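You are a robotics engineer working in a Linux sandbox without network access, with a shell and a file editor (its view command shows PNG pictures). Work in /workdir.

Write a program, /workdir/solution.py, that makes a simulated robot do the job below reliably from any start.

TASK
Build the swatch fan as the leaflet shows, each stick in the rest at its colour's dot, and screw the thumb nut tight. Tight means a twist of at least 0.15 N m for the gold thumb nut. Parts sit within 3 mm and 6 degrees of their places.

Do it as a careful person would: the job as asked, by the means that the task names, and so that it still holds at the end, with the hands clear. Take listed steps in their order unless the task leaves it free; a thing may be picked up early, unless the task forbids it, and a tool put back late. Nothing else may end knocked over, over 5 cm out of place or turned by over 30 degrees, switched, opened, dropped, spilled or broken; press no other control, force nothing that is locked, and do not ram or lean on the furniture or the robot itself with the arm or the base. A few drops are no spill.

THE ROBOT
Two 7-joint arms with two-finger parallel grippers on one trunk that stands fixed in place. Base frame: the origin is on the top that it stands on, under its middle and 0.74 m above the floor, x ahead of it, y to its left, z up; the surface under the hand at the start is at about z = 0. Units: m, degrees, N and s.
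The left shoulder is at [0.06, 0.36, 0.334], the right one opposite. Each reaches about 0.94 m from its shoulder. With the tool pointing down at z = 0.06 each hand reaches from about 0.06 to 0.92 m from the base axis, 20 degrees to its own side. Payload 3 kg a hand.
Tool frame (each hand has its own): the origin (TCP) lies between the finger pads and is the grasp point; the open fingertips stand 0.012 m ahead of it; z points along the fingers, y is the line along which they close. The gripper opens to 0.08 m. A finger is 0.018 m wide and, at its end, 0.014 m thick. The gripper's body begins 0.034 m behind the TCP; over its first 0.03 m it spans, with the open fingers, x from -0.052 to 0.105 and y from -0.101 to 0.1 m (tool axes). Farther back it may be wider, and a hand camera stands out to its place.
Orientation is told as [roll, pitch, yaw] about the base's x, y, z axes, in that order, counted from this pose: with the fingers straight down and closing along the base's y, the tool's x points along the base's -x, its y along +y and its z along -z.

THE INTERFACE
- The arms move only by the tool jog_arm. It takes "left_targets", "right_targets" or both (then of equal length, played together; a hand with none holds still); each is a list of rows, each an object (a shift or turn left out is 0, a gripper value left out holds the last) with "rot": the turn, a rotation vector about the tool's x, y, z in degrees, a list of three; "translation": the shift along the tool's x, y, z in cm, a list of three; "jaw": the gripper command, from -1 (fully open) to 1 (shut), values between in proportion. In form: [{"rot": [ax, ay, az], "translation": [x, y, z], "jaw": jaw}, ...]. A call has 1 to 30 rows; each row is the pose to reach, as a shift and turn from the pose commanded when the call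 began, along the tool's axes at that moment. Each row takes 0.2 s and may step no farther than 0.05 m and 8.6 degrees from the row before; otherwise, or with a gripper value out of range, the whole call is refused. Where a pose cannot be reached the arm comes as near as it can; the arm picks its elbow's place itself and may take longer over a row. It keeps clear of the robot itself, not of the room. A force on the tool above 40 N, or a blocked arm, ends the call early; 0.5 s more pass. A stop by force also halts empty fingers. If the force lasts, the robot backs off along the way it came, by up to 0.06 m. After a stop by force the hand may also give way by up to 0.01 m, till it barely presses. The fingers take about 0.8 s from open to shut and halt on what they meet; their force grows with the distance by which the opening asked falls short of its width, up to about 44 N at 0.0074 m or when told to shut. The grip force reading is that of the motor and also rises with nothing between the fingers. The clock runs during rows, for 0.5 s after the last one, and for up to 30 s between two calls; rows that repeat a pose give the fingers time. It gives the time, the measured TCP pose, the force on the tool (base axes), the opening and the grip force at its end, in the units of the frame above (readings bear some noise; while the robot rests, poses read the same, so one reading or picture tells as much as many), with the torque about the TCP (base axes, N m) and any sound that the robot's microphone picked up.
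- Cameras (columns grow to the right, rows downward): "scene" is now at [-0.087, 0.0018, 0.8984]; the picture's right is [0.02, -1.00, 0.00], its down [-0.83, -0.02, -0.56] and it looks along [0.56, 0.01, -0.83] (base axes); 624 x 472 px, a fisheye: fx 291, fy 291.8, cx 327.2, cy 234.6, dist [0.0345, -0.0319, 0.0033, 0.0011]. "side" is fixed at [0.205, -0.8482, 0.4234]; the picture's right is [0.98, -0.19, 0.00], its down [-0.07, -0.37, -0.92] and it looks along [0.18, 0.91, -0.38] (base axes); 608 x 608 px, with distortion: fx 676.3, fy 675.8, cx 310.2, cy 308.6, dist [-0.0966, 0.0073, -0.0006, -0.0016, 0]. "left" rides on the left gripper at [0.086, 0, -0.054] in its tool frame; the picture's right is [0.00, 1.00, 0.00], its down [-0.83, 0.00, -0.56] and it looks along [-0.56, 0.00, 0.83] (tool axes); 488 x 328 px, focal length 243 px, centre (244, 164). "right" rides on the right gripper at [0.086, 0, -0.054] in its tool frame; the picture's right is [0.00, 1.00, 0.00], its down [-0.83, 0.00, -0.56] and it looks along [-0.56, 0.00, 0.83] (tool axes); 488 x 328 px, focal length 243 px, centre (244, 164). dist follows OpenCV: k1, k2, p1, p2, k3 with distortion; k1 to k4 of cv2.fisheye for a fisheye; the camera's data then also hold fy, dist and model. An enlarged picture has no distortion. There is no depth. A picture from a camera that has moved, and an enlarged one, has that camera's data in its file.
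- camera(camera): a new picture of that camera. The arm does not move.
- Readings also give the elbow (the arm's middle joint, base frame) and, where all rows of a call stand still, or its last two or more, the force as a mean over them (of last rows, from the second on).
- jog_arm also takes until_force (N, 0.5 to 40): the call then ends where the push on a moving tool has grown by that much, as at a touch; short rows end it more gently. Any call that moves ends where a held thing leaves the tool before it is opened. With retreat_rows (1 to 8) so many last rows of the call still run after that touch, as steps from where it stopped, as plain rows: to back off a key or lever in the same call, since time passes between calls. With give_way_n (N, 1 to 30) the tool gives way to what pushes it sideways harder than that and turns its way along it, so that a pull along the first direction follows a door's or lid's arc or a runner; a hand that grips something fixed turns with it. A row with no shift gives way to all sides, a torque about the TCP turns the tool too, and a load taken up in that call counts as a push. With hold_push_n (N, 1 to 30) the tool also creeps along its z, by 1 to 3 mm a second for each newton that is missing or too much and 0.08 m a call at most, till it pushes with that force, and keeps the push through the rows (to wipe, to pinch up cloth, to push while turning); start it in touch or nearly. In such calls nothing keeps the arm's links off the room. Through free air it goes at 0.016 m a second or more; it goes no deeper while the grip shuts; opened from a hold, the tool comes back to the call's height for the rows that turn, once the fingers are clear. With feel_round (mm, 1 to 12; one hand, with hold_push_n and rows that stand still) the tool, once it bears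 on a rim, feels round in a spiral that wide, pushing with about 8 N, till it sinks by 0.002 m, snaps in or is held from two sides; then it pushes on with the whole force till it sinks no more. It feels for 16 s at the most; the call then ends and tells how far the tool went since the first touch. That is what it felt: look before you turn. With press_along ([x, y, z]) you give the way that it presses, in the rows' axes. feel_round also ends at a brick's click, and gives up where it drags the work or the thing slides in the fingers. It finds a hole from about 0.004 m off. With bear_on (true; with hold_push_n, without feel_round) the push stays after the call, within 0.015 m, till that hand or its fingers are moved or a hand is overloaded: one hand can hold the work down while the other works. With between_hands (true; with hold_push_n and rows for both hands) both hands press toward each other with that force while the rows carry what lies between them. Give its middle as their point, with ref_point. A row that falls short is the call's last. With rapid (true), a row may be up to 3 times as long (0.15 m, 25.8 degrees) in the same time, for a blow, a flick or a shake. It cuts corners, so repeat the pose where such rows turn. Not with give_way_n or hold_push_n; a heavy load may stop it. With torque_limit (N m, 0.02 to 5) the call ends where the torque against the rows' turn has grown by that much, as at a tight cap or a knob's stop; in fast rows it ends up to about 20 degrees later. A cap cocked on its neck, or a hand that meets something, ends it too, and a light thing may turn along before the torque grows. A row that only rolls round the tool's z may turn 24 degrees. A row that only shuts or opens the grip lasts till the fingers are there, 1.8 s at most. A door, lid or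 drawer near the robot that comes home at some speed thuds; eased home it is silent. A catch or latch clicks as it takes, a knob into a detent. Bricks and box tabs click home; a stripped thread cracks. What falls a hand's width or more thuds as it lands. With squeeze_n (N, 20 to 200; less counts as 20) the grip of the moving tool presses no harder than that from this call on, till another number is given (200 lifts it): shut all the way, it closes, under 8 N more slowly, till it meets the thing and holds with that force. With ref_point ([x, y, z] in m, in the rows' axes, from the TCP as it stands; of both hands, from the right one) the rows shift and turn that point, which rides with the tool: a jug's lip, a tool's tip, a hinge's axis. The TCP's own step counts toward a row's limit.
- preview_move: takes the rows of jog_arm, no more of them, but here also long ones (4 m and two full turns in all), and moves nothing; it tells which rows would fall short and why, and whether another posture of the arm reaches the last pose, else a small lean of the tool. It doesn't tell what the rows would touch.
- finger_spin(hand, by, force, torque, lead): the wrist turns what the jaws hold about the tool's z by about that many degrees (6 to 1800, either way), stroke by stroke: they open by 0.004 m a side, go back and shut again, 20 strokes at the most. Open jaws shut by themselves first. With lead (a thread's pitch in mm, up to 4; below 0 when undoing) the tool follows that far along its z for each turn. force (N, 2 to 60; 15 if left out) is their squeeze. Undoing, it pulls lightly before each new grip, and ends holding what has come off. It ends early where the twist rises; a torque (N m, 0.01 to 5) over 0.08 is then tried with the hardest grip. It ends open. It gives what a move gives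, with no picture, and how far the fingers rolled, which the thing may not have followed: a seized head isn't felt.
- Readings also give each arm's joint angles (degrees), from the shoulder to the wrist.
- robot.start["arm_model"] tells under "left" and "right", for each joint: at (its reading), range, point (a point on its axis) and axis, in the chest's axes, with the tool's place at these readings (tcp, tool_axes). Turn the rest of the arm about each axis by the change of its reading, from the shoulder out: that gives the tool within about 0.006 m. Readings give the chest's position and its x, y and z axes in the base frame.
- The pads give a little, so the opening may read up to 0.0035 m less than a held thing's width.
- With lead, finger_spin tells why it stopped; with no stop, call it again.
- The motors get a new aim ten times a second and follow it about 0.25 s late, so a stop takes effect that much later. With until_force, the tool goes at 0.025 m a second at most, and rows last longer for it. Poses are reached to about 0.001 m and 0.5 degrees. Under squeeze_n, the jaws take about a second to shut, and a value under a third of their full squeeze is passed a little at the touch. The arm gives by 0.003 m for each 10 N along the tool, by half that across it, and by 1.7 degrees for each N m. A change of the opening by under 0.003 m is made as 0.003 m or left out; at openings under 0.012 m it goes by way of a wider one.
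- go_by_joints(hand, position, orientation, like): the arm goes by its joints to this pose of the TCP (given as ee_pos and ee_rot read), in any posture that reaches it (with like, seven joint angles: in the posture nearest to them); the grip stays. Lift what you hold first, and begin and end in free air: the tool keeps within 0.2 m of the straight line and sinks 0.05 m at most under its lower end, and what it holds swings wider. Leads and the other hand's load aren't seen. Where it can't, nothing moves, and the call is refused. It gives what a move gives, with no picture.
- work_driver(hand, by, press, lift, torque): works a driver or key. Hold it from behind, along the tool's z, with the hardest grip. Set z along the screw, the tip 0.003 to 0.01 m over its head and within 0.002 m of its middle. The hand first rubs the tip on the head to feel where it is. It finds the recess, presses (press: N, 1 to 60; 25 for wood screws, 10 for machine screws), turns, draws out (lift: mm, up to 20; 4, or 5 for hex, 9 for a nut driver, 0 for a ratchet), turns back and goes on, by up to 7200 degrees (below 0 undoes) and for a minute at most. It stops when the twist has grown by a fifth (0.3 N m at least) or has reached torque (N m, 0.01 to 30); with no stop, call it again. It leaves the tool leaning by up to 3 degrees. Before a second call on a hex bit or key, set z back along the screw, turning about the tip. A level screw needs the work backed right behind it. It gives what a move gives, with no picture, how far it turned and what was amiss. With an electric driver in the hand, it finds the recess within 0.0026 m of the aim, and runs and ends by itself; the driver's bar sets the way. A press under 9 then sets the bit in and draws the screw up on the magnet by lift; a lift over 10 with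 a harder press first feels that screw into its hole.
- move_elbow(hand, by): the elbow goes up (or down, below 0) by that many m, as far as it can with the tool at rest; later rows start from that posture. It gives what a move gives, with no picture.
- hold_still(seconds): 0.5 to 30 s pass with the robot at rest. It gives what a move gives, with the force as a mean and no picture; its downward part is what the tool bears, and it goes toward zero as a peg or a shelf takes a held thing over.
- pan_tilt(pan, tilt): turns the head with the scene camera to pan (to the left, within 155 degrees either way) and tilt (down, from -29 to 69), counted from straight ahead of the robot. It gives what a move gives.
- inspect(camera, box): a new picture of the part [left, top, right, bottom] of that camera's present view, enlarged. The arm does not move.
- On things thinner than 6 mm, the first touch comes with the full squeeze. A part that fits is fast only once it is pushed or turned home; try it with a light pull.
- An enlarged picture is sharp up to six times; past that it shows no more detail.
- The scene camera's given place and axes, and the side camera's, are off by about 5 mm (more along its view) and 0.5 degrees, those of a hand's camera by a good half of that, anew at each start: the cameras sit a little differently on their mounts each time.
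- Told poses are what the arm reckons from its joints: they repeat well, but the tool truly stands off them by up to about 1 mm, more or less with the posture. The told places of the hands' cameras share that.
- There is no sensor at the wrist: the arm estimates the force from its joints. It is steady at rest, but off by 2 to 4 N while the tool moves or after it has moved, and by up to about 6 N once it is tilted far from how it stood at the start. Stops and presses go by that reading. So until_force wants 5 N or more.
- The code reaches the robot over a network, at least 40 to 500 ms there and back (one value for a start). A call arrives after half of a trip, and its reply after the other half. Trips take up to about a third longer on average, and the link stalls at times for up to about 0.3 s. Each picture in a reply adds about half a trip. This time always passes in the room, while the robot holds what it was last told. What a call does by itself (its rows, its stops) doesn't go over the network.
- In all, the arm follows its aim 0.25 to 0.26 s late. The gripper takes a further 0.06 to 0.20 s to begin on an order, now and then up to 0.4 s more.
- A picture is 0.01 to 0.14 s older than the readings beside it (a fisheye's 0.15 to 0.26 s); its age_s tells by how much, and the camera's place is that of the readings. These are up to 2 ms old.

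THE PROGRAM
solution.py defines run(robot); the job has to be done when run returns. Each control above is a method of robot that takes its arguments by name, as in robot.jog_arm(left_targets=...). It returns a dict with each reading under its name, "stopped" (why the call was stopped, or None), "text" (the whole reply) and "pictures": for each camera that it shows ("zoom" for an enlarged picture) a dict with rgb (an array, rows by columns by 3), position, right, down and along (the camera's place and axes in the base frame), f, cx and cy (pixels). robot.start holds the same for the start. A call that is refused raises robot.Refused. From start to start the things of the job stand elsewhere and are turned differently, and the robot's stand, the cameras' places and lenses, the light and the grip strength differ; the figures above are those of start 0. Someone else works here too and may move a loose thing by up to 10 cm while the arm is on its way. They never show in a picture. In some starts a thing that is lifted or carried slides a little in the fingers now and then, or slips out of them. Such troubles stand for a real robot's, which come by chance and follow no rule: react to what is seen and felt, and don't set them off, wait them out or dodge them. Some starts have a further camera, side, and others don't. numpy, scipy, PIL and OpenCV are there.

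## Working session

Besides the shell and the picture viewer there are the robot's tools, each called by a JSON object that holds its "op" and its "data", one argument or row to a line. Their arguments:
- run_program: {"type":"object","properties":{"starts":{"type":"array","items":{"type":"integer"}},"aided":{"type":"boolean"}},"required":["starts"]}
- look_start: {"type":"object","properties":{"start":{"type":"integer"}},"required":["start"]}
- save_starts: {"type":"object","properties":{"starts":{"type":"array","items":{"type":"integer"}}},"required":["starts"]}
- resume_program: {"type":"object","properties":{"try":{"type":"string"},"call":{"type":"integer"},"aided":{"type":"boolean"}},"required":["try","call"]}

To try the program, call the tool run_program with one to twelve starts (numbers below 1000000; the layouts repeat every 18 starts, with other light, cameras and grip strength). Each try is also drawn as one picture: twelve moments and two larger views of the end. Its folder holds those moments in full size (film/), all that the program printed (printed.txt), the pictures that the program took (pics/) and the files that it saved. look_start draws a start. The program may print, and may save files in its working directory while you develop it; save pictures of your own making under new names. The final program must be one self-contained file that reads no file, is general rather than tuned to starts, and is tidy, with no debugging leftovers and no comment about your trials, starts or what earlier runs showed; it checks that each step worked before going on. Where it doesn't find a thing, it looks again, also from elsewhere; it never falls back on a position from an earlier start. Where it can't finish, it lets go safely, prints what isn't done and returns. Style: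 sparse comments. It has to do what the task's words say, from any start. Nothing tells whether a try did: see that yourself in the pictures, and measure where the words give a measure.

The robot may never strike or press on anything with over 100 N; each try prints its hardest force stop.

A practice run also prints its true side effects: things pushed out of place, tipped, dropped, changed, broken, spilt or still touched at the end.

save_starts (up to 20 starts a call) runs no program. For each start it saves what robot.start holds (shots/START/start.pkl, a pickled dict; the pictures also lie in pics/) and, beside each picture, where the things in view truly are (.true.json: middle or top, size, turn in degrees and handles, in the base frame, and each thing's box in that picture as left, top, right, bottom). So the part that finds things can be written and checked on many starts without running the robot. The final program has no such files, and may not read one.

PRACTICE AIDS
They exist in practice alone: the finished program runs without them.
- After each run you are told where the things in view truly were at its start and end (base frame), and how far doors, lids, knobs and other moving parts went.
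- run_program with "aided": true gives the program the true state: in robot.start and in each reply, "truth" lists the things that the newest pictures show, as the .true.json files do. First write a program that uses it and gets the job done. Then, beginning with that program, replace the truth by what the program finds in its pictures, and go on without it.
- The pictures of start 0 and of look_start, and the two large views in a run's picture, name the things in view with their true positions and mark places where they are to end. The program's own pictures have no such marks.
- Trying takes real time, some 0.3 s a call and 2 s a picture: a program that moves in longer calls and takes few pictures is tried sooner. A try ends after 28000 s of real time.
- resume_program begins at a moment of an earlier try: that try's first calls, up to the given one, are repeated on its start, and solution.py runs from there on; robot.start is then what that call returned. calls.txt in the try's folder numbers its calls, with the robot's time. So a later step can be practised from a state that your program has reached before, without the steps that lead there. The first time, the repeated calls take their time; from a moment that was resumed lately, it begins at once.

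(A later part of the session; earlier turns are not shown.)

```bash
cd /workdir && cat p3_job.py
```

```text
# ---------------------------------------------------------------- the job

TABLE = (60, -600), (430, 600)
STICK_TOP, NUT_TOP, SLOT = 20.0, 22.0, 42.0
NUT_DOWN = COLLAR_TOP + 7 * THICK + NUT_HIGH
NUT_START = NUT_DOWN + 6
NUT_GAP = 34
OUTLOOK, NEAREST = 170.0, 335.0
OVERVIEWS = (0, 215, -20), (-70, 175, -25), (0, 175, -60), (70, 175, -25)
SPOTS = 20, 30, 40, 50, 60, 70, 78, 86, 112
LEANS, STEEP_LEANS = (0, 12, 22, 30), (40, 48, 55)
EASY = 8  # the most effort that is asked of an arm
SIDEWAYS = np.array([25, 10, 0, 155, 110, 85, -78])  # joint angles of a level hand that points at the other one
PITCH = 1.0
TIGHT = 0.18  # N m, the 0.15 asked for and a margin for the reading


def seek_sticks(view):
    return {**find_sticks(view, *TABLE, THICK), **find_sticks(view, *TABLE, STICK_TOP)}


def seek_nut(view):
    found = (find_nut(view, *TABLE, z) for z in (NUT_TOP, 45))
    return next((T for T in found if T is not None), None)


def stick_hold(lean, spot=70, depth=8):
    """The hand's pose relative to a stick's upper face, with the fingertips at a depth under it."""
    return pose(spot, 0, FINGER * np.cos(np.radians(lean)) + 9 * np.sin(np.radians(lean)) - depth, 0, lean)


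def nut_hold(lean=0):
    return stick_hold(lean, lean / 15, 11 - lean / 9)


def levelled(T):
    """The pose of a part's upper face, without its roll and any slight slope."""
    top = T @ face(T)
    x, y, z, yaw, pitch, _ = parts_of(top)
    return pose(x, y, z, yaw, pitch) if abs(pitch) > 4 else pose(x, y, carry(top, [60, 0, 0])[2], yaw)


def settled(view, stick, points):
    """A stick's pose with the height and slope that it gets from what lies under it, if the picture agrees."""
    top = stick @ face(stick)
    x, y, _, yaw, pitch, _ = parts_of(top)
    along, across, height = carry(inv(pose(x, y, 0, yaw) @ pose(60)), points).T
    under = (np.abs(along) < 66) & (np.abs(across) < 4) & (carry(inv(top), points)[:, 2] < 6)
    level, slope = min((np.max(height[under] + along[under] * np.tan(np.radians(slope)), initial=0) + THICK, slope)
                       for slope in np.arange(-25, 25, 0.25))
    if not -9 < carry(top, [60, 0, 0])[2] - level < 4 or abs(slope - pitch) > (2.5 if slope else 5):
        return stick
    guess = pose(x, y, level + 60 * np.tan(np.radians(slope)), yaw, slope) @ face(stick)
    T = track_stick(view, guess, (4, 3, 0, 2, 0, 2), (4, 2, 1))
    return stick if T is None else T


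def stick_width(spot):
    return WIDTH if spot < 96 else NAIL


def free_depth(stick, lean, spot, points):
    """How far the fingertips can go under a stick's upper face, and what that leaves beyond the least that holds."""
    depth = min(headroom(levelled(stick) @ stick_hold(lean, spot, 0), stick_width(spot) + 5, points), 7)
    return depth, depth - 2 - abs(lean) / 10 - (3 if spot > 96 and face(stick) is OVER else 0)


def in_seat(stand, stick, index):
    marks = np.array([[0, 0, 0], [88, 0, 0]])
    return (np.abs(carry(inv(stand @ seat(index)) @ stick, marks) - marks) < [[2, 2, 10], [2, 4, 3.5]]).all()


def camera_correction(views, stands, covered):
    """How a hand's camera truly sits, from views of the stand at different turns of the hand."""
    model = stand_edges(covered)
    traces = [Trace(view, model, T, 1.5) for view, T in zip(views, stands)]
    weight = np.where(model[:, 5] == CHROMA, 1.0, 0.3)
    doubt = np.array([5, 5, 5, 0.35, 0.35, 0.35])

    def unpack(values):
        return pose(*values[:6] * doubt), pose(values[6], values[7], 0, values[8])

    def misses(values):
        correction, stand = unpack(values)
        return np.concatenate([t.residuals(stand, t.view.told @ correction) * weight[t.used] for t in traces])

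    values = np.r_[np.zeros(6), parts_of(stands[-1])[[0, 1, 3]]]
    values = least_squares(lambda v: np.r_[misses(v), v[:6]], values).x
    values = least_squares(lambda v: np.r_[soften(misses(v), 0.5), v[:6]], values).x
    return *unpack(values), np.percentile(np.abs(misses(values)), 80)


class Job:
    def __init__(self, robot):
        self.robot = robot
        self.arms = [Arm(robot, 'left'), Arm(robot, 'right')]
        self.places, self.homes = {}, {}
        self.seated, self.tight = 0, False
        self.holder = self.load = self.held = self.hold = None
        self.tried, self.handled, self.strayed = Counter(), set(), set()

    # ------------------------------------------------------------ looking

    def notice(self, view):
        """Notes the rough places of the things in a view that aren't known yet."""
        found = dict(seek_sticks(view), nut=seek_nut(view), stand=find_stand(view, self.seated, *TABLE))
        for name, T in found.items():
            if T is not None:
                x, y, _, yaw = parts_of(T)[:4]
                z = {'stand': 0, 'nut': NUT_TOP}.get(name, STICK_TOP)
                self.places.setdefault(name, pose(x, y, z, yaw) @ face(T))
                if name != 'stand':
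                    self.homes.setdefault(name, levelled(self.places[name]))

    def locate(self, name):
        """The place of a thing. If unknown, it is sought with the head's camera and then with the hands'."""
        if name not in self.places:
            for arm in self.arms:
                arm.park()
            self.robot.pan_tilt(pan=0, tilt=66)
            for box in ([257, 180, 397, 320], [150, 180, 290, 320], [364, 180, 504, 320], [150, 130, 504, 340]):
                self.notice(View(self.robot.inspect(camera='scene', box=box)['pictures']['zoom']))
        for yaw, y in product((0, 180), (0, 250, -250)):
            if name in self.places:
                break
            outlook = pose(300, y, 200, yaw)
            arm = min(self.arms, key=lambda arm: arm.effort(outlook))
            self.bring(arm, outlook)
            self.notice(arm.look())
        if name not in self.places:
            raise Trouble(f'the {name} was not found')
        return self.places[name]

    def note(self, name, T):
        if T is None:
            self.places.pop(name, None)
            self.strayed |= self.handled & {name}
            raise Trouble(f'the {name} is not where it was')
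        self.places[name] = T
        return T

    def see_stand(self, view):
        T = track_stand(view, self.places['stand'], self.seated, (8, 8, 5, 3, 0, 0))
        T = self.note('stand', find_stand(view, self.seated, *TABLE) if T is None else T)
        self.places['stand'] = pose(*parts_of(T)[:2], 0, parts_of(T)[3])
        return T

    def see_post(self, arm):
        guess = carry(self.places['stand'], [0, 0, POST_TOP])
        tip, clarity = find_post_tip(arm.look(guess), guess)
        if clarity < 0.3:
            raise Trouble('the post is not where it was')
        self.places['stand'][:2, 3] = tip[:2]

    def see_stick(self, view, colour):
        T = track_stick(view, self.places[colour], (5, 4, 3, 3, 3, 3), (8, 4, 2, 1))
        if T is None or stick_colour(view, T) != colour:
            T = seek_sticks(view).get(colour)
        return self.note(colour, T)

    def see_held_stick(self, view):
        """Measures how the stick lies in the fingers."""
        T = track_stick(view, view.hand @ self.held, (3, 1, 2, 2, 4, 0), (4, 2, 1), (56, 79))
        if T is None:
            T = track_stick(view, view.hand @ self.held, (8, 1, 10, 3, 10, 0), (12, 8, 4, 2, 1), (56, 79))
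        if T is None:
            raise Trouble('the stick is not seen in the fingers')
        self.held = inv(view.hand) @ T
        x, _, z, yaw, lean, _ = parts_of(inv(self.held))
        if not (66 < x < 74.5 and z < 14 and abs(yaw) < 5 and -5 < lean < 33):
            raise Trouble('the stick has slid in the fingers')
        return T

    def see_nut(self, *views):
        """Notes the nut's place. Tells whether it lies upside down, as it may once it has been touched."""
        touched = 'nut' in self.handled | self.strayed
        for tilt, end in product((0, 15), (NUT_FOOT, NUT_FACE)) if touched else [(0, NUT_FACE)]:
            T = track_nut(views, self.places['nut'], (6, 6, 9, 0, tilt, tilt), (6, 4, 2), end)
            if T is not None:
                break
        self.note('nut', None if T is None else pose(*T[:3, 3]))
        return end is NUT_FOOT

    def overview(self, arm, yaw, height, ahead):
        middle = carry(self.locate('stand'), [50, 0, 0])
        outlook = pose(*middle[:2], height, yaw - 20 * arm.side) @ pose(ahead)
        reach = outlook[:2, 3] - arm.chain.points[0, :2]
        self.bring(arm, pose(*reach * max(NEAREST / np.linalg.norm(reach) - 1, 0)) @ outlook)
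        return arm.look()

    def calibrate(self, arm):
        if arm.calibrated:
            return
        views, stands = [], []
        for outlook in OVERVIEWS:
            views.append(self.overview(arm, *outlook))
            stands.append(self.see_stand(views[-1]))
        correction, stand, miss = camera_correction(views, stands, self.seated)
        if miss > 0.8:
            raise Trouble(f'the views of the {arm.name} camera disagree')
        arm.learn_offset(views)
        arm.correction, arm.calibrated, self.places['stand'] = correction, True, stand

    # ------------------------------------------------------------ handling

    def bring(self, arm, goal, posture=None):
        """Takes a hand to a pose over the table, with the other hand out of the way."""
        if arm.chain.easiest(goal)[1][3] > arm.chain.high[3] - 0.5:
            raise Trouble(f'the goal is too near the {arm.name} shoulder')
        for other in self.arms:
            if other is not arm:
                other.park()
        if arm.parked:
            arm.travel(arm.gate)
        arm.rise(HOVER)
        try:
            arm.travel(goal, posture)
        except Trouble:
            if not arm.stopped:
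                arm.travel(arm.gate)
            raise

    def approach(self, arm, goal, look, height=HOVER):
        """Hovers over goal() and looks, till the goal stays where it is."""
        for _ in range(4):
            planned = goal()
            self.bring(arm, at_height(planned, height), arm.chain.easiest(planned)[1])
            look()
            if max(apart(at_height(planned, 0), at_height(goal(), 0))) < 15:
                return
        raise Trouble('the goal did not stay in place')

    def centre(self, goal, see):
        """Comes down on goal() till the held part is over the post, aiming off by what it missed before."""
        arm = self.holder
        for _ in range(5):
            arm.go(pose(z=8) @ goal(), 4)
            arm.go(goal(), 1.5, 2)
            miss = (see() - self.places['stand'])[:2, 3]
            if np.linalg.norm(miss) < 0.45:
                break
            arm.aim = pose(*0.7 * miss) @ arm.aim
        return np.linalg.norm(miss) < 0.9

    def slot(self, name):
        """A part's slot on its board, in line with a stick there, at best one that was seen from close by."""
        home = self.homes[name]
        near = min((other for other in ORDER if other in self.homes),
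                   key=lambda other: (apart(self.homes[other], home)[0] > 4 * SLOT, other not in self.handled))
        return self.homes[near] @ pose(y=SLOT * round((inv(self.homes[near]) @ home)[1, 3] / SLOT))

    def clutter(self, name):
        """Points on the tops of all that is known to lie around a part."""
        stand, place = self.locate('stand'), self.locate(name)
        plate = slab(np.eye(4), -BACK, RIM, RIM, PLATE_TOP)
        tops = [slab(pose(*place[:2, 3]), -240, 240, 240), slab(stand, -9, 9, 9, COLLAR_TOP),
                slab(stand, -3, 3, 3, POST_TOP), carry(stand, plate[np.hypot(plate[:, 0].clip(0), plate[:, 1]) < RIM])]
        tops += [slab(stand @ seat(index) @ pose(y=y), 84, 92, 1.5, 3) for index in range(7) for y in (-8.5, 8.5)]
        for other in self.homes:
            tops.append(slab(self.slot(other), -25, 145, 27, -12))
            tops += [slab(self.slot(other), x - 3, x + 3, 20, -THICK) for x in (22, 88) if other != 'nut']
        tops += [slab(stand @ seat(index), -8, 128, 7) for index in range(self.seated)]
        for other in self.places.keys() - {name, 'stand', *ORDER[:self.seated]}:
            T = levelled(self.places[other]) if other in self.handled | {'nut'} else self.slot(other)
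            tops.append(slab(T, -12, 12, 12) if other == 'nut' else slab(T, -8, 128, 7))
        return np.vstack(tops)

    def choose(self, name, options):
        """The option of least effort; those that were tried on this part count as harder."""
        if not options:
            raise Trouble(f'no way was found for the {name}')
        choice = min(options, key=lambda option: (options[option] + 2) * (1 + self.tried[name, option] / 2))
        self.tried[name, choice] += 1
        return choice

    def pinch(self, arm, name, hold, width):
        """Shuts the fingers on a part and lifts it."""
        opening = arm.opening
        held = inv(arm.pose) @ levelled(self.places[name]) @ face(self.places[name])
        arm.grip(0)
        if abs(arm.opening - width) > 2.5:
            arm.grip(opening)
            raise Trouble(f'the fingers did not close on the {name}')
        held[1, 3] = 0
        self.holder, self.load, self.held, self.hold = arm, name, held, hold
        if name not in self.handled | self.strayed:
            self.homes[name] = levelled(self.places[name])
        self.handled.add(name)
        arm.go(at_height(arm.aim, arm.aim[2, 3] + 40), 6)

    def release(self, opening):
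        arm, self.holder = self.holder, None
        self.places[self.load] = arm.pose @ self.held
        arm.grip(opening)

    def free_slots(self, name):
        """The places for a part in the slots that have become free. The nut's lie between the rails."""
        slots = [self.homes[colour] for colour in ORDER[::-1] if colour in self.handled | {name}]
        if name == 'nut':
            slots = [T @ pose(55, 0, NUT_TOP - STICK_TOP, turn) for T in slots for turn in (0, 180)]
        return [T for T in slots if all(apart(T, self.places[other])[0] > 15 for other in self.places.keys() - {name})]

    def lay_down(self, goal):
        arm = self.holder
        arm.move(goal, 2, until_force=6)
        self.release(arm.opening + 8)
        arm.rise(HOVER, 8)

    def put_back(self):
        """Lays the held part in a free slot or, where its hand reaches none, on the stand for the other hand."""
        arm, name = self.holder, self.load
        slots = [T for T in self.free_slots(name) if arm.effort(T @ self.hold) < EASY]
        places = slots or [self.locate('stand') @ pose(-21, 132 * side, PLATE_TOP + THICK, -90 * side)
                           for side in (1, -1)]
        efforts = {index: sum(each.effort(T @ self.hold) for each in ([arm] if slots else self.arms)) + index / 4
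                   for index, T in enumerate(places)}
        place = places[self.choose(name + ' place', efforts)]
        goal = place @ self.hold
        self.bring(arm, at_height(goal, HOVER), arm.chain.easiest(goal)[1])
        arm.go(at_height(goal, goal[2, 3] + 30), 10, until_force=7)
< truncated lines 323-497 >
...r key, effort in efforts.items() if effort < EASY})
        self.tried[colour, way[1:]] += 1
        return arm, touches[touch], shifts[way]

    def drag(self, colour, points, on_edge):
        """Draws a stick aside with a fingertip. One that stands on edge falls over."""
        arm, touch, shift = self.plan_drag(colour, points, on_edge)
        arm.grip(0)
        self.bring(arm, at_height(touch, HOVER), arm.chain.easiest(touch)[1])
        arm.move(pose(z=25) @ touch, 5, until_force=7)
        arm.move(pose(z=-25) @ touch, 2, until_force=6)
        gap = headroom(arm.pose, 0, points[points[:, 2] < arm.pose[2, 3]])
        if gap < 1.5 or arm.pose[2, 3] > touch[2, 3] + (WIDTH if on_edge else 4):
            raise Trouble(f'the fingertip did not land on the {colour} stick')
        arm.move(pose(*shift) @ arm.aim, 4, hold_push_n=5)
        arm.aim = arm.pose
        arm.rise(HOVER, 8)
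        self.places[colour] = pose(*shift) @ self.places[colour]

    def fetch(self, colour):
        """Brings a strayed stick back to a slot on a board, face up."""
        for _ in range(3):
            flat = self.study(colour)
            points = self.clutter(colour)
            options = self.plan_pinch(colour, points) if flat else {}
            if min(options.values(), default=99) < 15:
                break
            self.drag(colour, points, not flat)
        else:
            raise Trouble(f'the fingers have no room round the {colour} stick')
        arm, lean, spot = self.choose(colour, options)
        self.tried[colour, spot] += 1

        def hold():
            return stick_hold(lean, spot, max(free_depth(self.places[colour], lean, spot, points)[0], 2.5))

        def grasp():
            return levelled(self.places[colour]) @ hold()

        def look():
            view = arm.look()
            T = track_stick(view, self.places[colour], (3, 3, 3, 2, 3, 3), (5, 3, 2, 1))
            if T is not None:
                self.places[colour] = settled(view, T, points)

        arm.grip(stick_width(spot) + 5)
        self.approach(arm, grasp, look)
        arm.go(grasp() @ pose(z=35), 5, until_force=7)
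        look()
        arm.move(grasp(), 1.5, until_force=6)
        if parts_of(inv(levelled(self.places[colour]) @ stick_hold(lean, spot, 0)) @ arm.pose)[2] > -1:
            raise Trouble(f'the fingers did not get round the {colour} stick')
        self.pinch(arm, colour, hold(), stick_width(spot) - 1)
        if face(self.held) is OVER:
            self.turn_over()
        self.put_back()

    def turn_over(self):
        """Passes a part that is held upside down to the other hand, which meets it from the other side."""
        giver, taker = sorted(self.arms, key=lambda arm: arm is not self.holder)
        if self.load == 'nut':
            held, hold = pose(*self.held[:3, 3], -88 * giver.side) @ pose(z=-NUT_HIGH, roll=180), nut_hold()
        else:
            held, hold = self.held, stick_hold(0, self.hold[0, 3] + (-33 if self.hold[0, 3] > 57 else 33), 7)
        width = (NUT_WIDE if self.load == 'nut' else WIDTH) - 1
        part = pose(340 - self.hold[0, 3] / 2 - hold[0, 3] / 2, 0, 220, roll=-90 * taker.side)
        meeting = {giver: part @ inv(held), taker: part @ hold}
        back = {arm: pose(y=60 * arm.side) @ goal for arm, goal in meeting.items()}
        taker.grip(width + 16)
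        giver.rise(HOVER)
        try:
            for arm in meeting:
                arm.travel(pose(y=150 * arm.side) @ arm.gate)
                arm.travel(back[arm], SIDEWAYS)
            giver.go(meeting[giver], 10)
            taker.go(giver.pose @ held @ hold, 5, until_force=7)
            taker.grip(0)
            if abs(taker.opening - width) > 2.5:
                taker.grip(width + 16)
                raise Trouble('the other hand did not get hold of it')
            self.holder, self.hold, self.held = taker, hold, inv(hold)
            giver.grip(width + 16)
        finally:
            for arm in meeting:
                arm.move(pose(y=50 * arm.side) @ arm.aim, 8)
            for arm in meeting:
                arm.travel(pose(y=150 * arm.side) @ arm.gate)
                if arm is not self.holder:
                    arm.travel(arm.rest)

    # ------------------------------------------------------------ nut

    def nut_grasp(self, yaw, lean=0):
        return pose(*self.places['nut'][:3, 3], yaw) @ nut_hold(lean)

    def plan_nut(self, points):
        """The efforts of the holds on the nut. Close to a shoulder, only a steeply leaning hand gets at it."""
        def squeeze(*way):
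            return max(-headroom(self.nut_grasp(*way), NUT_GAP + 2, points), 0)

        roomiest = sorted(range(0, 360, 10), key=lambda yaw: (squeeze(yaw), yaw % 30))[:12]
        options = {}
        for arm in self.arms:
            x, y = self.places['nut'][:2, 3] - arm.chain.points[0, :2]
            outward = round(np.degrees(np.arctan2(y, x)), -1) + np.array([-20, 0, 20])
            setting = min(self.plan_setting(arm)[0], EASY)
            for way in [*product(roomiest, [0]), *product(outward, STEEP_LEANS)]:
                T = self.nut_grasp(*way)
                way_in = crowding(pose(y=60 * arm.side) @ T)
                options[(arm, *way)] = arm.effort(T) + way_in + 3 * squeeze(*way) + (way[1] / 8 or setting)
        return options

    def take_nut(self):
        """Picks up the nut. Tells whether it is held so that it can go straight on the post."""
        points = self.clutter('nut')
        arm, yaw, lean = self.choose('nut', self.plan_nut(points))
        room = min(headroom(self.nut_grasp(yaw, lean), NUT_GAP + 2, points), 0)
        self.calibrate(arm)

        def grasp():
            return self.nut_grasp(yaw, lean)

        def close_up():
            return arm.look(self.places['nut'][:3, 3], 4)

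        arm.grip(NUT_GAP)
        self.approach(arm, grasp, lambda: self.note('nut', seek_nut(arm.look())))
        high = close_up()
        self.see_nut(high)
        arm.go(grasp() @ pose(z=25), 8, until_force=8)
        upside_down = self.see_nut(high, close_up())
        if headroom(grasp(), NUT_GAP - 2, points) < room - 3:
            raise Trouble('the nut lies too near another thing for this hold')
        arm.move(grasp(), 2, until_force=7)
        upside_down |= self.see_nut(close_up())
        if (np.abs(parts_of(inv(grasp()) @ arm.pose)[:3]) > [2.5, 4, 8 if 'nut' in self.strayed else 5]).any():
            self.strayed.add('nut')
            raise Trouble('the fingers did not get round the nut')
        self.pinch(arm, 'nut', nut_hold(lean), NUT_WIDE - 1)
        if upside_down and not lean:
            self.turn_over()
        return not (lean or upside_down or 'nut' in self.strayed or self.plan_setting(arm)[0] > EASY)

    def see_held_nut(self):
        arm = self.holder
        guess = pose(*(arm.pose @ self.held)[:3, 3], parts_of(arm.pose)[3])
        view = arm.look(guess[:3, 3], 4)
        T = track_nut([view], guess, (3, 0.5, 1, 0, 0, 0), (4, 2))
        if T is None:
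            raise Trouble('the nut is not seen in the fingers')
        self.held = inv(view.hand) @ T
        return T

    def plan_setting(self, arm):
        """The effort and the yaw of the easiest hand pose over the post."""
        post = self.locate('stand')[:2, 3]
        return min((round(arm.effort(pose(*post, NUT_DOWN, yaw) @ pose(7)), 1), abs(yaw), yaw)
                   for yaw in range(-180, 180, 30))[::2]

    def set_nut(self):
        """Sets the held nut on the post, down to where the thread begins."""
        arm = self.holder
        self.see_held_nut()
        yaw = self.plan_setting(arm)[1]

        def over(z):
            return pose(*self.places['stand'][:2, 3], z, yaw) @ pose(*-self.held[:3, 3])

        self.approach(arm, lambda: over(NUT_DOWN), lambda: self.see_stand(arm.look()), OUTLOOK)
        for _ in range(3):
            arm.go(over(83) @ pose(14), 8, 2)
            self.see_held_nut()
            self.see_post(arm)
            if not self.centre(lambda: over(POST_TOP + NUT_HIGH + 4), self.see_held_nut):
                continue
            arm.move(over(NUT_START - 1), 0.7, until_force=6)
            if arm.pose[2, 3] > over(NUT_START + 2)[2, 3]:
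                arm.roll(-30, 2, 3)
                arm.move(over(NUT_START - 1), 1.5, until_force=6)
            nut = self.see_held_nut()[:3, 3] - self.places['stand'][:3, 3]
            if np.hypot(*nut[:2]) < 2.5 and nut[2] < NUT_START + 2:
                self.release(NUT_GAP)
                arm.rise(HOVER, 8)
                return
            arm.rise(over(83)[2, 3], 3)
        raise Trouble('the nut did not go over the post')

    def plan_strokes(self, arm):
        """The effort, first yaw and sweep of the longest free clockwise stroke over the post."""
        T = pose(*self.locate('stand')[:2, 3], NUT_DOWN, -100 * arm.side)
        strain, joints = arm.chain.easiest(T)
        yaws = arm.side * (np.arange(arm.chain.low[6] + 25, arm.chain.high[6] - 25, 10) - joints[6])
        free = [yaw for yaw in yaws if crowding(T @ pose(yaw=yaw)) < 1]
        strokes = [(first, sweep) for first in free for sweep in range(60, 201, 10)
                   if sum(first - sweep - 1 < yaw <= first for yaw in free) > sweep / 10]
        if not strokes:
            return np.inf, 0, 0
        first, sweep = min(strokes, key=lambda s: abs(s[0] - s[1] / 2 - yaws.mean()) / 20 - s[1])
        return strain + 400 / sweep, first - 100 * arm.side, sweep

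    def see_nut_on_post(self, *views):
        """The pose of the nut on the post, or None."""
        for z in (NUT_DOWN + 3, NUT_START, NUT_DOWN, POST_TOP + NUT_HIGH):
            T = track_nut(views, at_height(self.places['stand'], z), (0.6, 0.6, 2, 0, 0, 0), (3, 2))
            if T is not None:
                return T
        return None

    def drive_nut(self):
        """Runs the nut down in long strokes and tightens it in short ones. Tells whether it was on the post."""
        plans = {arm: self.plan_strokes(arm) for arm in self.arms}
        arm = self.choose('strokes', {arm: plans[arm][0] + 0.5 * arm.parked for arm in self.arms})
        _, yaw, sweep = plans[arm]
        if not sweep:
            raise Trouble('there is no room to turn the nut')
        self.calibrate(arm)

        def over(z):
            return pose(*self.places['stand'][:2, 3], z, yaw)

        def close_up():
            return arm.look(over(NUT_DOWN + 3)[:3, 3], 4)

        arm.grip(NUT_GAP)
        self.approach(arm, lambda: over(NUT_DOWN), lambda: self.see_stand(arm.look()), OUTLOOK)
        arm.go(over(88), 8)
        first = close_up()
        arm.roll(-sweep)
        nut = self.see_nut_on_post(first, close_up())
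        if nut is None:
            return False
        self.places['stand'][:2, 3] = nut[:2, 3]
        arm.roll(sweep, step=20)
        snug, twists = False, []
        for stroke in range(70):
            arm.go(over(max(nut[2, 3], NUT_DOWN) + 1.5), 3)
            arm.grip(0, squeeze_n=35)
            if abs(arm.opening - NUT_WIDE + 1) > 2.5:
                raise Trouble('the fingers did not close on the nut')
            # The knurl grips best at one angle in every 30 degrees, so short strokes differ in length.
            turn = 30 + 13 * stroke % 30 if snug else sweep
            free = arm.roll(-turn, turn / 360 * PITCH, settle=0, **({} if snug else {'torque_limit': 0.3}))
            loaded = arm.twist
            arm.grip(NUT_GAP)
            twists.append(loaded - arm.twist)
            arm.roll((yaw - parts_of(arm.aim)[3] + 20) % 360 - 20, step=20)
            if not snug or twists[-1] >= TIGHT:
                nut = self.see_nut_on_post(close_up())
            if nut is None:
                raise Trouble('the nut is not seen on the post')
            down = nut[2, 3] < NUT_DOWN + 1
            snug = down and (snug or not free or twists[-1] > 0.07)
            if sum(twist >= TIGHT for twist in twists) >= 2:
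                if not down:
                    raise Trouble('the nut is tight before it is down')
                arm.rise(HOVER, 8)
                return True
        raise Trouble('the nut did not get tight')

    def add_nut(self):
        """A nut that has been picked up before is first looked for on the post."""
        self.tight = 'nut' in self.handled and self.drive_nut()
        if self.tight:
            return
        if not self.take_nut():
            self.put_back()
            self.check_fan()
            return
        self.set_nut()
        self.tight = self.drive_nut()
        if not self.tight:
            raise Trouble('the nut is not seen on the post')

    # ------------------------------------------------------------ all of it

    def missing(self):
        """The colours of those seated sticks whose labels are not seen in their places."""
        arm = min(self.arms, key=lambda arm: (arm.parked, not arm.calibrated))
        unseen = ORDER[:self.seated]
        for outlook in OVERVIEWS:
            if unseen:
                view = self.overview(arm, *outlook)
                stand = self.see_stand(view)
                unseen = [name for name in unseen if stick_colour(view, stand @ seat(ORDER.index(name))) != name]
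        return unseen

    def check_fan(self):
        """Takes the work back over any sticks that have been knocked off the top of the fan."""
        for colour in self.missing()[::-1]:
            if colour == ORDER[self.seated - 1]:
                self.seated -= 1
                self.strayed.add(colour)
                self.places.pop(colour, None)

    def build(self):
        failures = Counter()
        for _ in range(100):
            part, step = (f'{ORDER[self.seated]} stick', self.add_stick) if self.seated < 7 else ('nut', self.add_nut)
            try:
                self.recover()
                step()
            except (Trouble, self.robot.Refused) as trouble:
                print(f'{part}: {trouble}')
                failures[part] += 1
            if self.tight or failures[part] == 14:
                break
        if not self.tight:
            raise Trouble(f'the {part} is not in place, nor what comes after it')
        unseen = self.missing()
        if unseen:
            raise Trouble('these sticks are not seen in their rests: ' + ', '.join(unseen))

    def work(self):
        try:
            for arm in self.arms:
                arm.rise(HIGH)
                arm.move(arm.rest, 35)
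            self.build()
            print('The fan is built and the nut is tight.')
        except (Trouble, self.robot.Refused) as trouble:
            print(f'Not done: {trouble}.')
        with suppress(Trouble, self.robot.Refused):
            self.recover()
        if self.holder:
            self.lay_down(at_height(self.holder.aim, 0))
        for arm in self.arms:
            with suppress(Trouble, self.robot.Refused):
                arm.park()


def run(robot):
    Job(robot).work()
```

```bash
cd /workdir && sed -n 318,502p p3_job.py
```

```text
                   for index, T in enumerate(places)}
        place = places[self.choose(name + ' place', efforts)]
        goal = place @ self.hold
        self.bring(arm, at_height(goal, HOVER), arm.chain.easiest(goal)[1])
        arm.go(at_height(goal, goal[2, 3] + 30), 10, until_force=7)
        self.lay_down(goal)
        self.places[name] = place @ face(self.held)
        self.strayed = self.strayed - {name} if slots else self.strayed | {name}

    def recover(self):
        """Gets both hands empty and clear of the table."""
        if self.holder:
            self.holder.grip(0)
            if self.holder.opening < 2:
                self.release(20)
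                self.strayed.add(self.load)
                del self.places[self.load]
        for arm in self.arms:
            if arm.shut and arm is not self.holder:
                arm.grip(arm.opening + 10)
            arm.rise(HOVER, 5)
        if self.holder:
            self.put_back()

    # ------------------------------------------------------------ sticks

    def take_stick(self, index):
        colour = ORDER[index]
        ends = levelled(self.locate(colour)), self.locate('stand') @ seat(index)
        arm, lean = self.choose(colour, {(arm, lean): sum(arm.effort(T @ stick_hold(lean)) for T in ends) + lean / 40
                                         for arm in self.arms for lean in LEANS})
        self.calibrate(arm)

        def grasp():
            return levelled(self.places[colour]) @ stick_hold(lean)

        arm.grip(20)
        self.approach(arm, grasp, lambda: self.see_stick(arm.look(), colour))
        planned = grasp()
        if face(self.places[colour]) is OVER or abs(self.places[colour][2, 3] - STICK_TOP) > 8:
            self.strayed.add(colour)
            raise Trouble(f'the {colour} stick does not lie face up on the rails')
        arm.go(at_height(planned, planned[2, 3] + 30))
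        self.see_stick(arm.look(), colour)
        if max(apart(planned, grasp())) > 10:
            raise Trouble(f'the {colour} stick has moved')
        arm.move(grasp(), 3, until_force=7)
        self.see_stick(arm.look(), colour)
        if (np.abs(parts_of(inv(grasp()) @ arm.pose)[:4]) > [4, 3.5, 6.5, 5]).any():
            self.strayed.add(colour)
            raise Trouble(f'the fingers did not get round the {colour} stick')
        self.pinch(arm, colour, stick_hold(lean), WIDTH - 1)

    def seat_stick(self, index):
        arm, low = self.holder, seat(index)[2, 3]

        def over(z):
            return self.places['stand'] @ at_height(seat(index), z) @ inv(self.held)

        def look():
            view = arm.look()
            self.see_held_stick(view)
            self.see_stand(view)

        def stick():
            return self.see_held_stick(arm.look())

        stick()
        self.approach(arm, lambda: over(low), look)
        above = POST_TOP + THICK + 4
        for _ in range(4):
            planned = over(above)
            arm.go(at_height(planned, planned[2, 3] + 6) @ pose(0, 16), 10, 2)
            look()
            if max(apart(planned, over(above))) > 10:
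                raise Trouble('the stand has moved')
            self.see_post(arm)
            if not self.centre(lambda: over(above), stick):
                continue
            arm.move(over(POST_TOP - 2), 1, until_force=6)
            eye = (stick() - self.places['stand'])[:3, 3]
            if np.hypot(*eye[:2]) < 1.8 and eye[2] < POST_TOP + 1:
                break
            arm.rise(over(above)[2, 3] + 3, 2)
        else:
            raise Trouble('the eye did not go over the post')
        if not arm.move(over(low), 1.5, until_force=6):
            arm.move(over(low), 1, until_force=6)
        if not in_seat(self.places['stand'], stick(), index):
            raise Trouble('the stick did not go down into its rest')
        self.release(15)

    def check_stick(self, arm, index):
        goal = self.places['stand'] @ seat(index) @ self.hold
        arm.rise(goal[2, 3] + 45, 5)
        for height, yaw in ((45, 0), (80, 0), (70, 20), (70, -20)):
            arm.move(at_height(goal, goal[2, 3] + height) @ pose(yaw=yaw))
            view = arm.look()
            stand = track_stand(view, self.places['stand'], index + 1, (4, 4, 3, 2, 0, 0))
            stand = self.places['stand'] if stand is None else stand
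            T = track_stick(view, stand @ seat(index), (2, 2, 2, 2, 2, 0), (3, 2, 1))
            if T is not None and stick_colour(view, T) == ORDER[index] and in_seat(stand, T, index):
                return
        raise Trouble('the stick is not in its rest')

    def add_stick(self):
        index = self.seated
        if ORDER[index] in self.strayed:
            self.fetch(ORDER[index])
            self.check_fan()
            return
        self.take_stick(index)
        arm = self.holder
        self.seat_stick(index)
        self.check_stick(arm, index)
        self.seated += 1

    # ------------------------------------------------------------ strayed sticks

    def study(self, colour):
        """Looks at a stick from above. Tells whether it shows a face."""
        for arm in self.arms:
            self.calibrate(arm)
        for _ in range(3):
            rough = levelled(self.locate(colour))
            outlooks = {(arm, turn): at_height(rough @ pose(60, 0, 0, turn), HOVER + 20)
                        for arm in self.arms for turn in (0, 180)}
            arm, turn = self.choose(colour + ' view', {
                (arm, turn): arm.effort(T) + turn / 90 for (arm, turn), T in outlooks.items()})
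            self.bring(arm, outlooks[arm, turn])
            with suppress(Trouble):
                view = arm.look()
                self.places[colour] = settled(view, self.see_stick(view, colour), self.clutter(colour))
                return abs(self.places[colour][2, 2]) > 0.7
            if apart(self.locate(colour), rough)[0] < 15:
                return False
        raise Trouble(f'the {colour} stick is not seen from close by')

    def plan_pinch(self, colour, points):
        """The efforts of those holds on a stick that leave the fingers room."""
        stick, options = self.places[colour], {}
        layers = self.arms[::-1] if face(stick) is OVER else self.arms
        detour = {arm: all(layer.effort(T @ stick_hold(0, 60)) > EASY - 2 for T in self.free_slots(colour))
                  for arm, layer in zip(self.arms, layers)}
        for lean, spot in product((0, 12, -12), SPOTS):
            depth, spare = free_depth(stick, lean, spot, points)
            for arm in self.arms if spare > 0 else ():
                effort = arm.effort(levelled(stick) @ stick_hold(lean, spot, depth))
                if effort < EASY:
                    options[arm, lean, spot] = (effort + abs(lean) / 8 + abs(spot - 60) / 30 + 2 / (spare + 0.5)
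                                                + 5 * detour[arm] + 10 * self.tried[colour, spot])
        return options

    def plan_drag(self, colour, points, on_edge):
        """A hand, where it touches a stick, and the shift that takes the stick to where the fingers have room."""
        stick = levelled(self.places[colour])
        yaw, ends = parts_of(stick)[3], carry(stick, [[-8, 0, 0], [128, 0, 0]])
        points = points[(points[:, 2] > 0) & (np.linalg.norm(points - ends.mean(0), axis=1) < 240)]
        touches = {(spot, aside, turn): pose(*carry(stick, [spot, aside, 0]), yaw + turn) @ pose(z=FINGER)
                   for spot, aside, turn in product((0, 30, 60, 90, 112), (0, 8, -8), range(0, 360, 90))}
        touches = {key: T for key, T in touches.items() if headroom(T, 0, points) >= 0}
        options, shifts = {}, {}
        for way in ((20, 90), (20, -90)) if on_edge else product((30, 60, 90, 120), range(0, 360, 45)):
            length, heading = way
            shift = shifts[way] = length * pose(yaw=yaw + heading)[:3, 0]
            along = [points - part * shift for part in np.linspace(0, 1, length // 10 + 1)]
            x, y, z = carry(inv(stick), np.vstack(along)).T
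            snags = np.sum((x > -8) & (x < 128) & (np.abs(y) < 6) & (z > -2) & (z < 12))
            cramped = not on_edge and max(free_depth(stick, 0, spot, along[-1])[1] for spot in SPOTS[:-1]) < 0.5
            if (ends + shift)[:, 0].max() > max(TABLE[1][0] - 30, ends[:, 0].max()):
                continue
            for touch, T in touches.items():
                if all(headroom(T, 0, near) >= 0 for near in along):
                    pull = (touch[0] - 60) / 60 * np.cos(np.radians(heading))
                    options[touch, way] = (crowding(T) + crowding(pose(*shift) @ T) + 20 * cramped + min(snags / 10, 15)
                                           + length / 60 + abs(touch[1]) / 8 - pull + 3 * self.tried[colour, way[1:]])
        efforts = {(arm, touch, way): max(arm.effort(touches[touch]), arm.effort(pose(*shifts[way]) @ touches[touch]))
                   for arm in self.arms for touch, way in sorted(options, key=options.get)[:16]}
        arm, touch, way = self.choose(colour + ' drag', {key: options[key[1:]] + effort
                                                         for key, effort in efforts.items() if effort < EASY})
        self.tried[colour, way[1:]] += 1
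        return arm, touches[touch], shifts[way]

    def drag(self, colour, points, on_edge):
        """Draws a stick aside with a fingertip. One that stands on edge falls over."""
```

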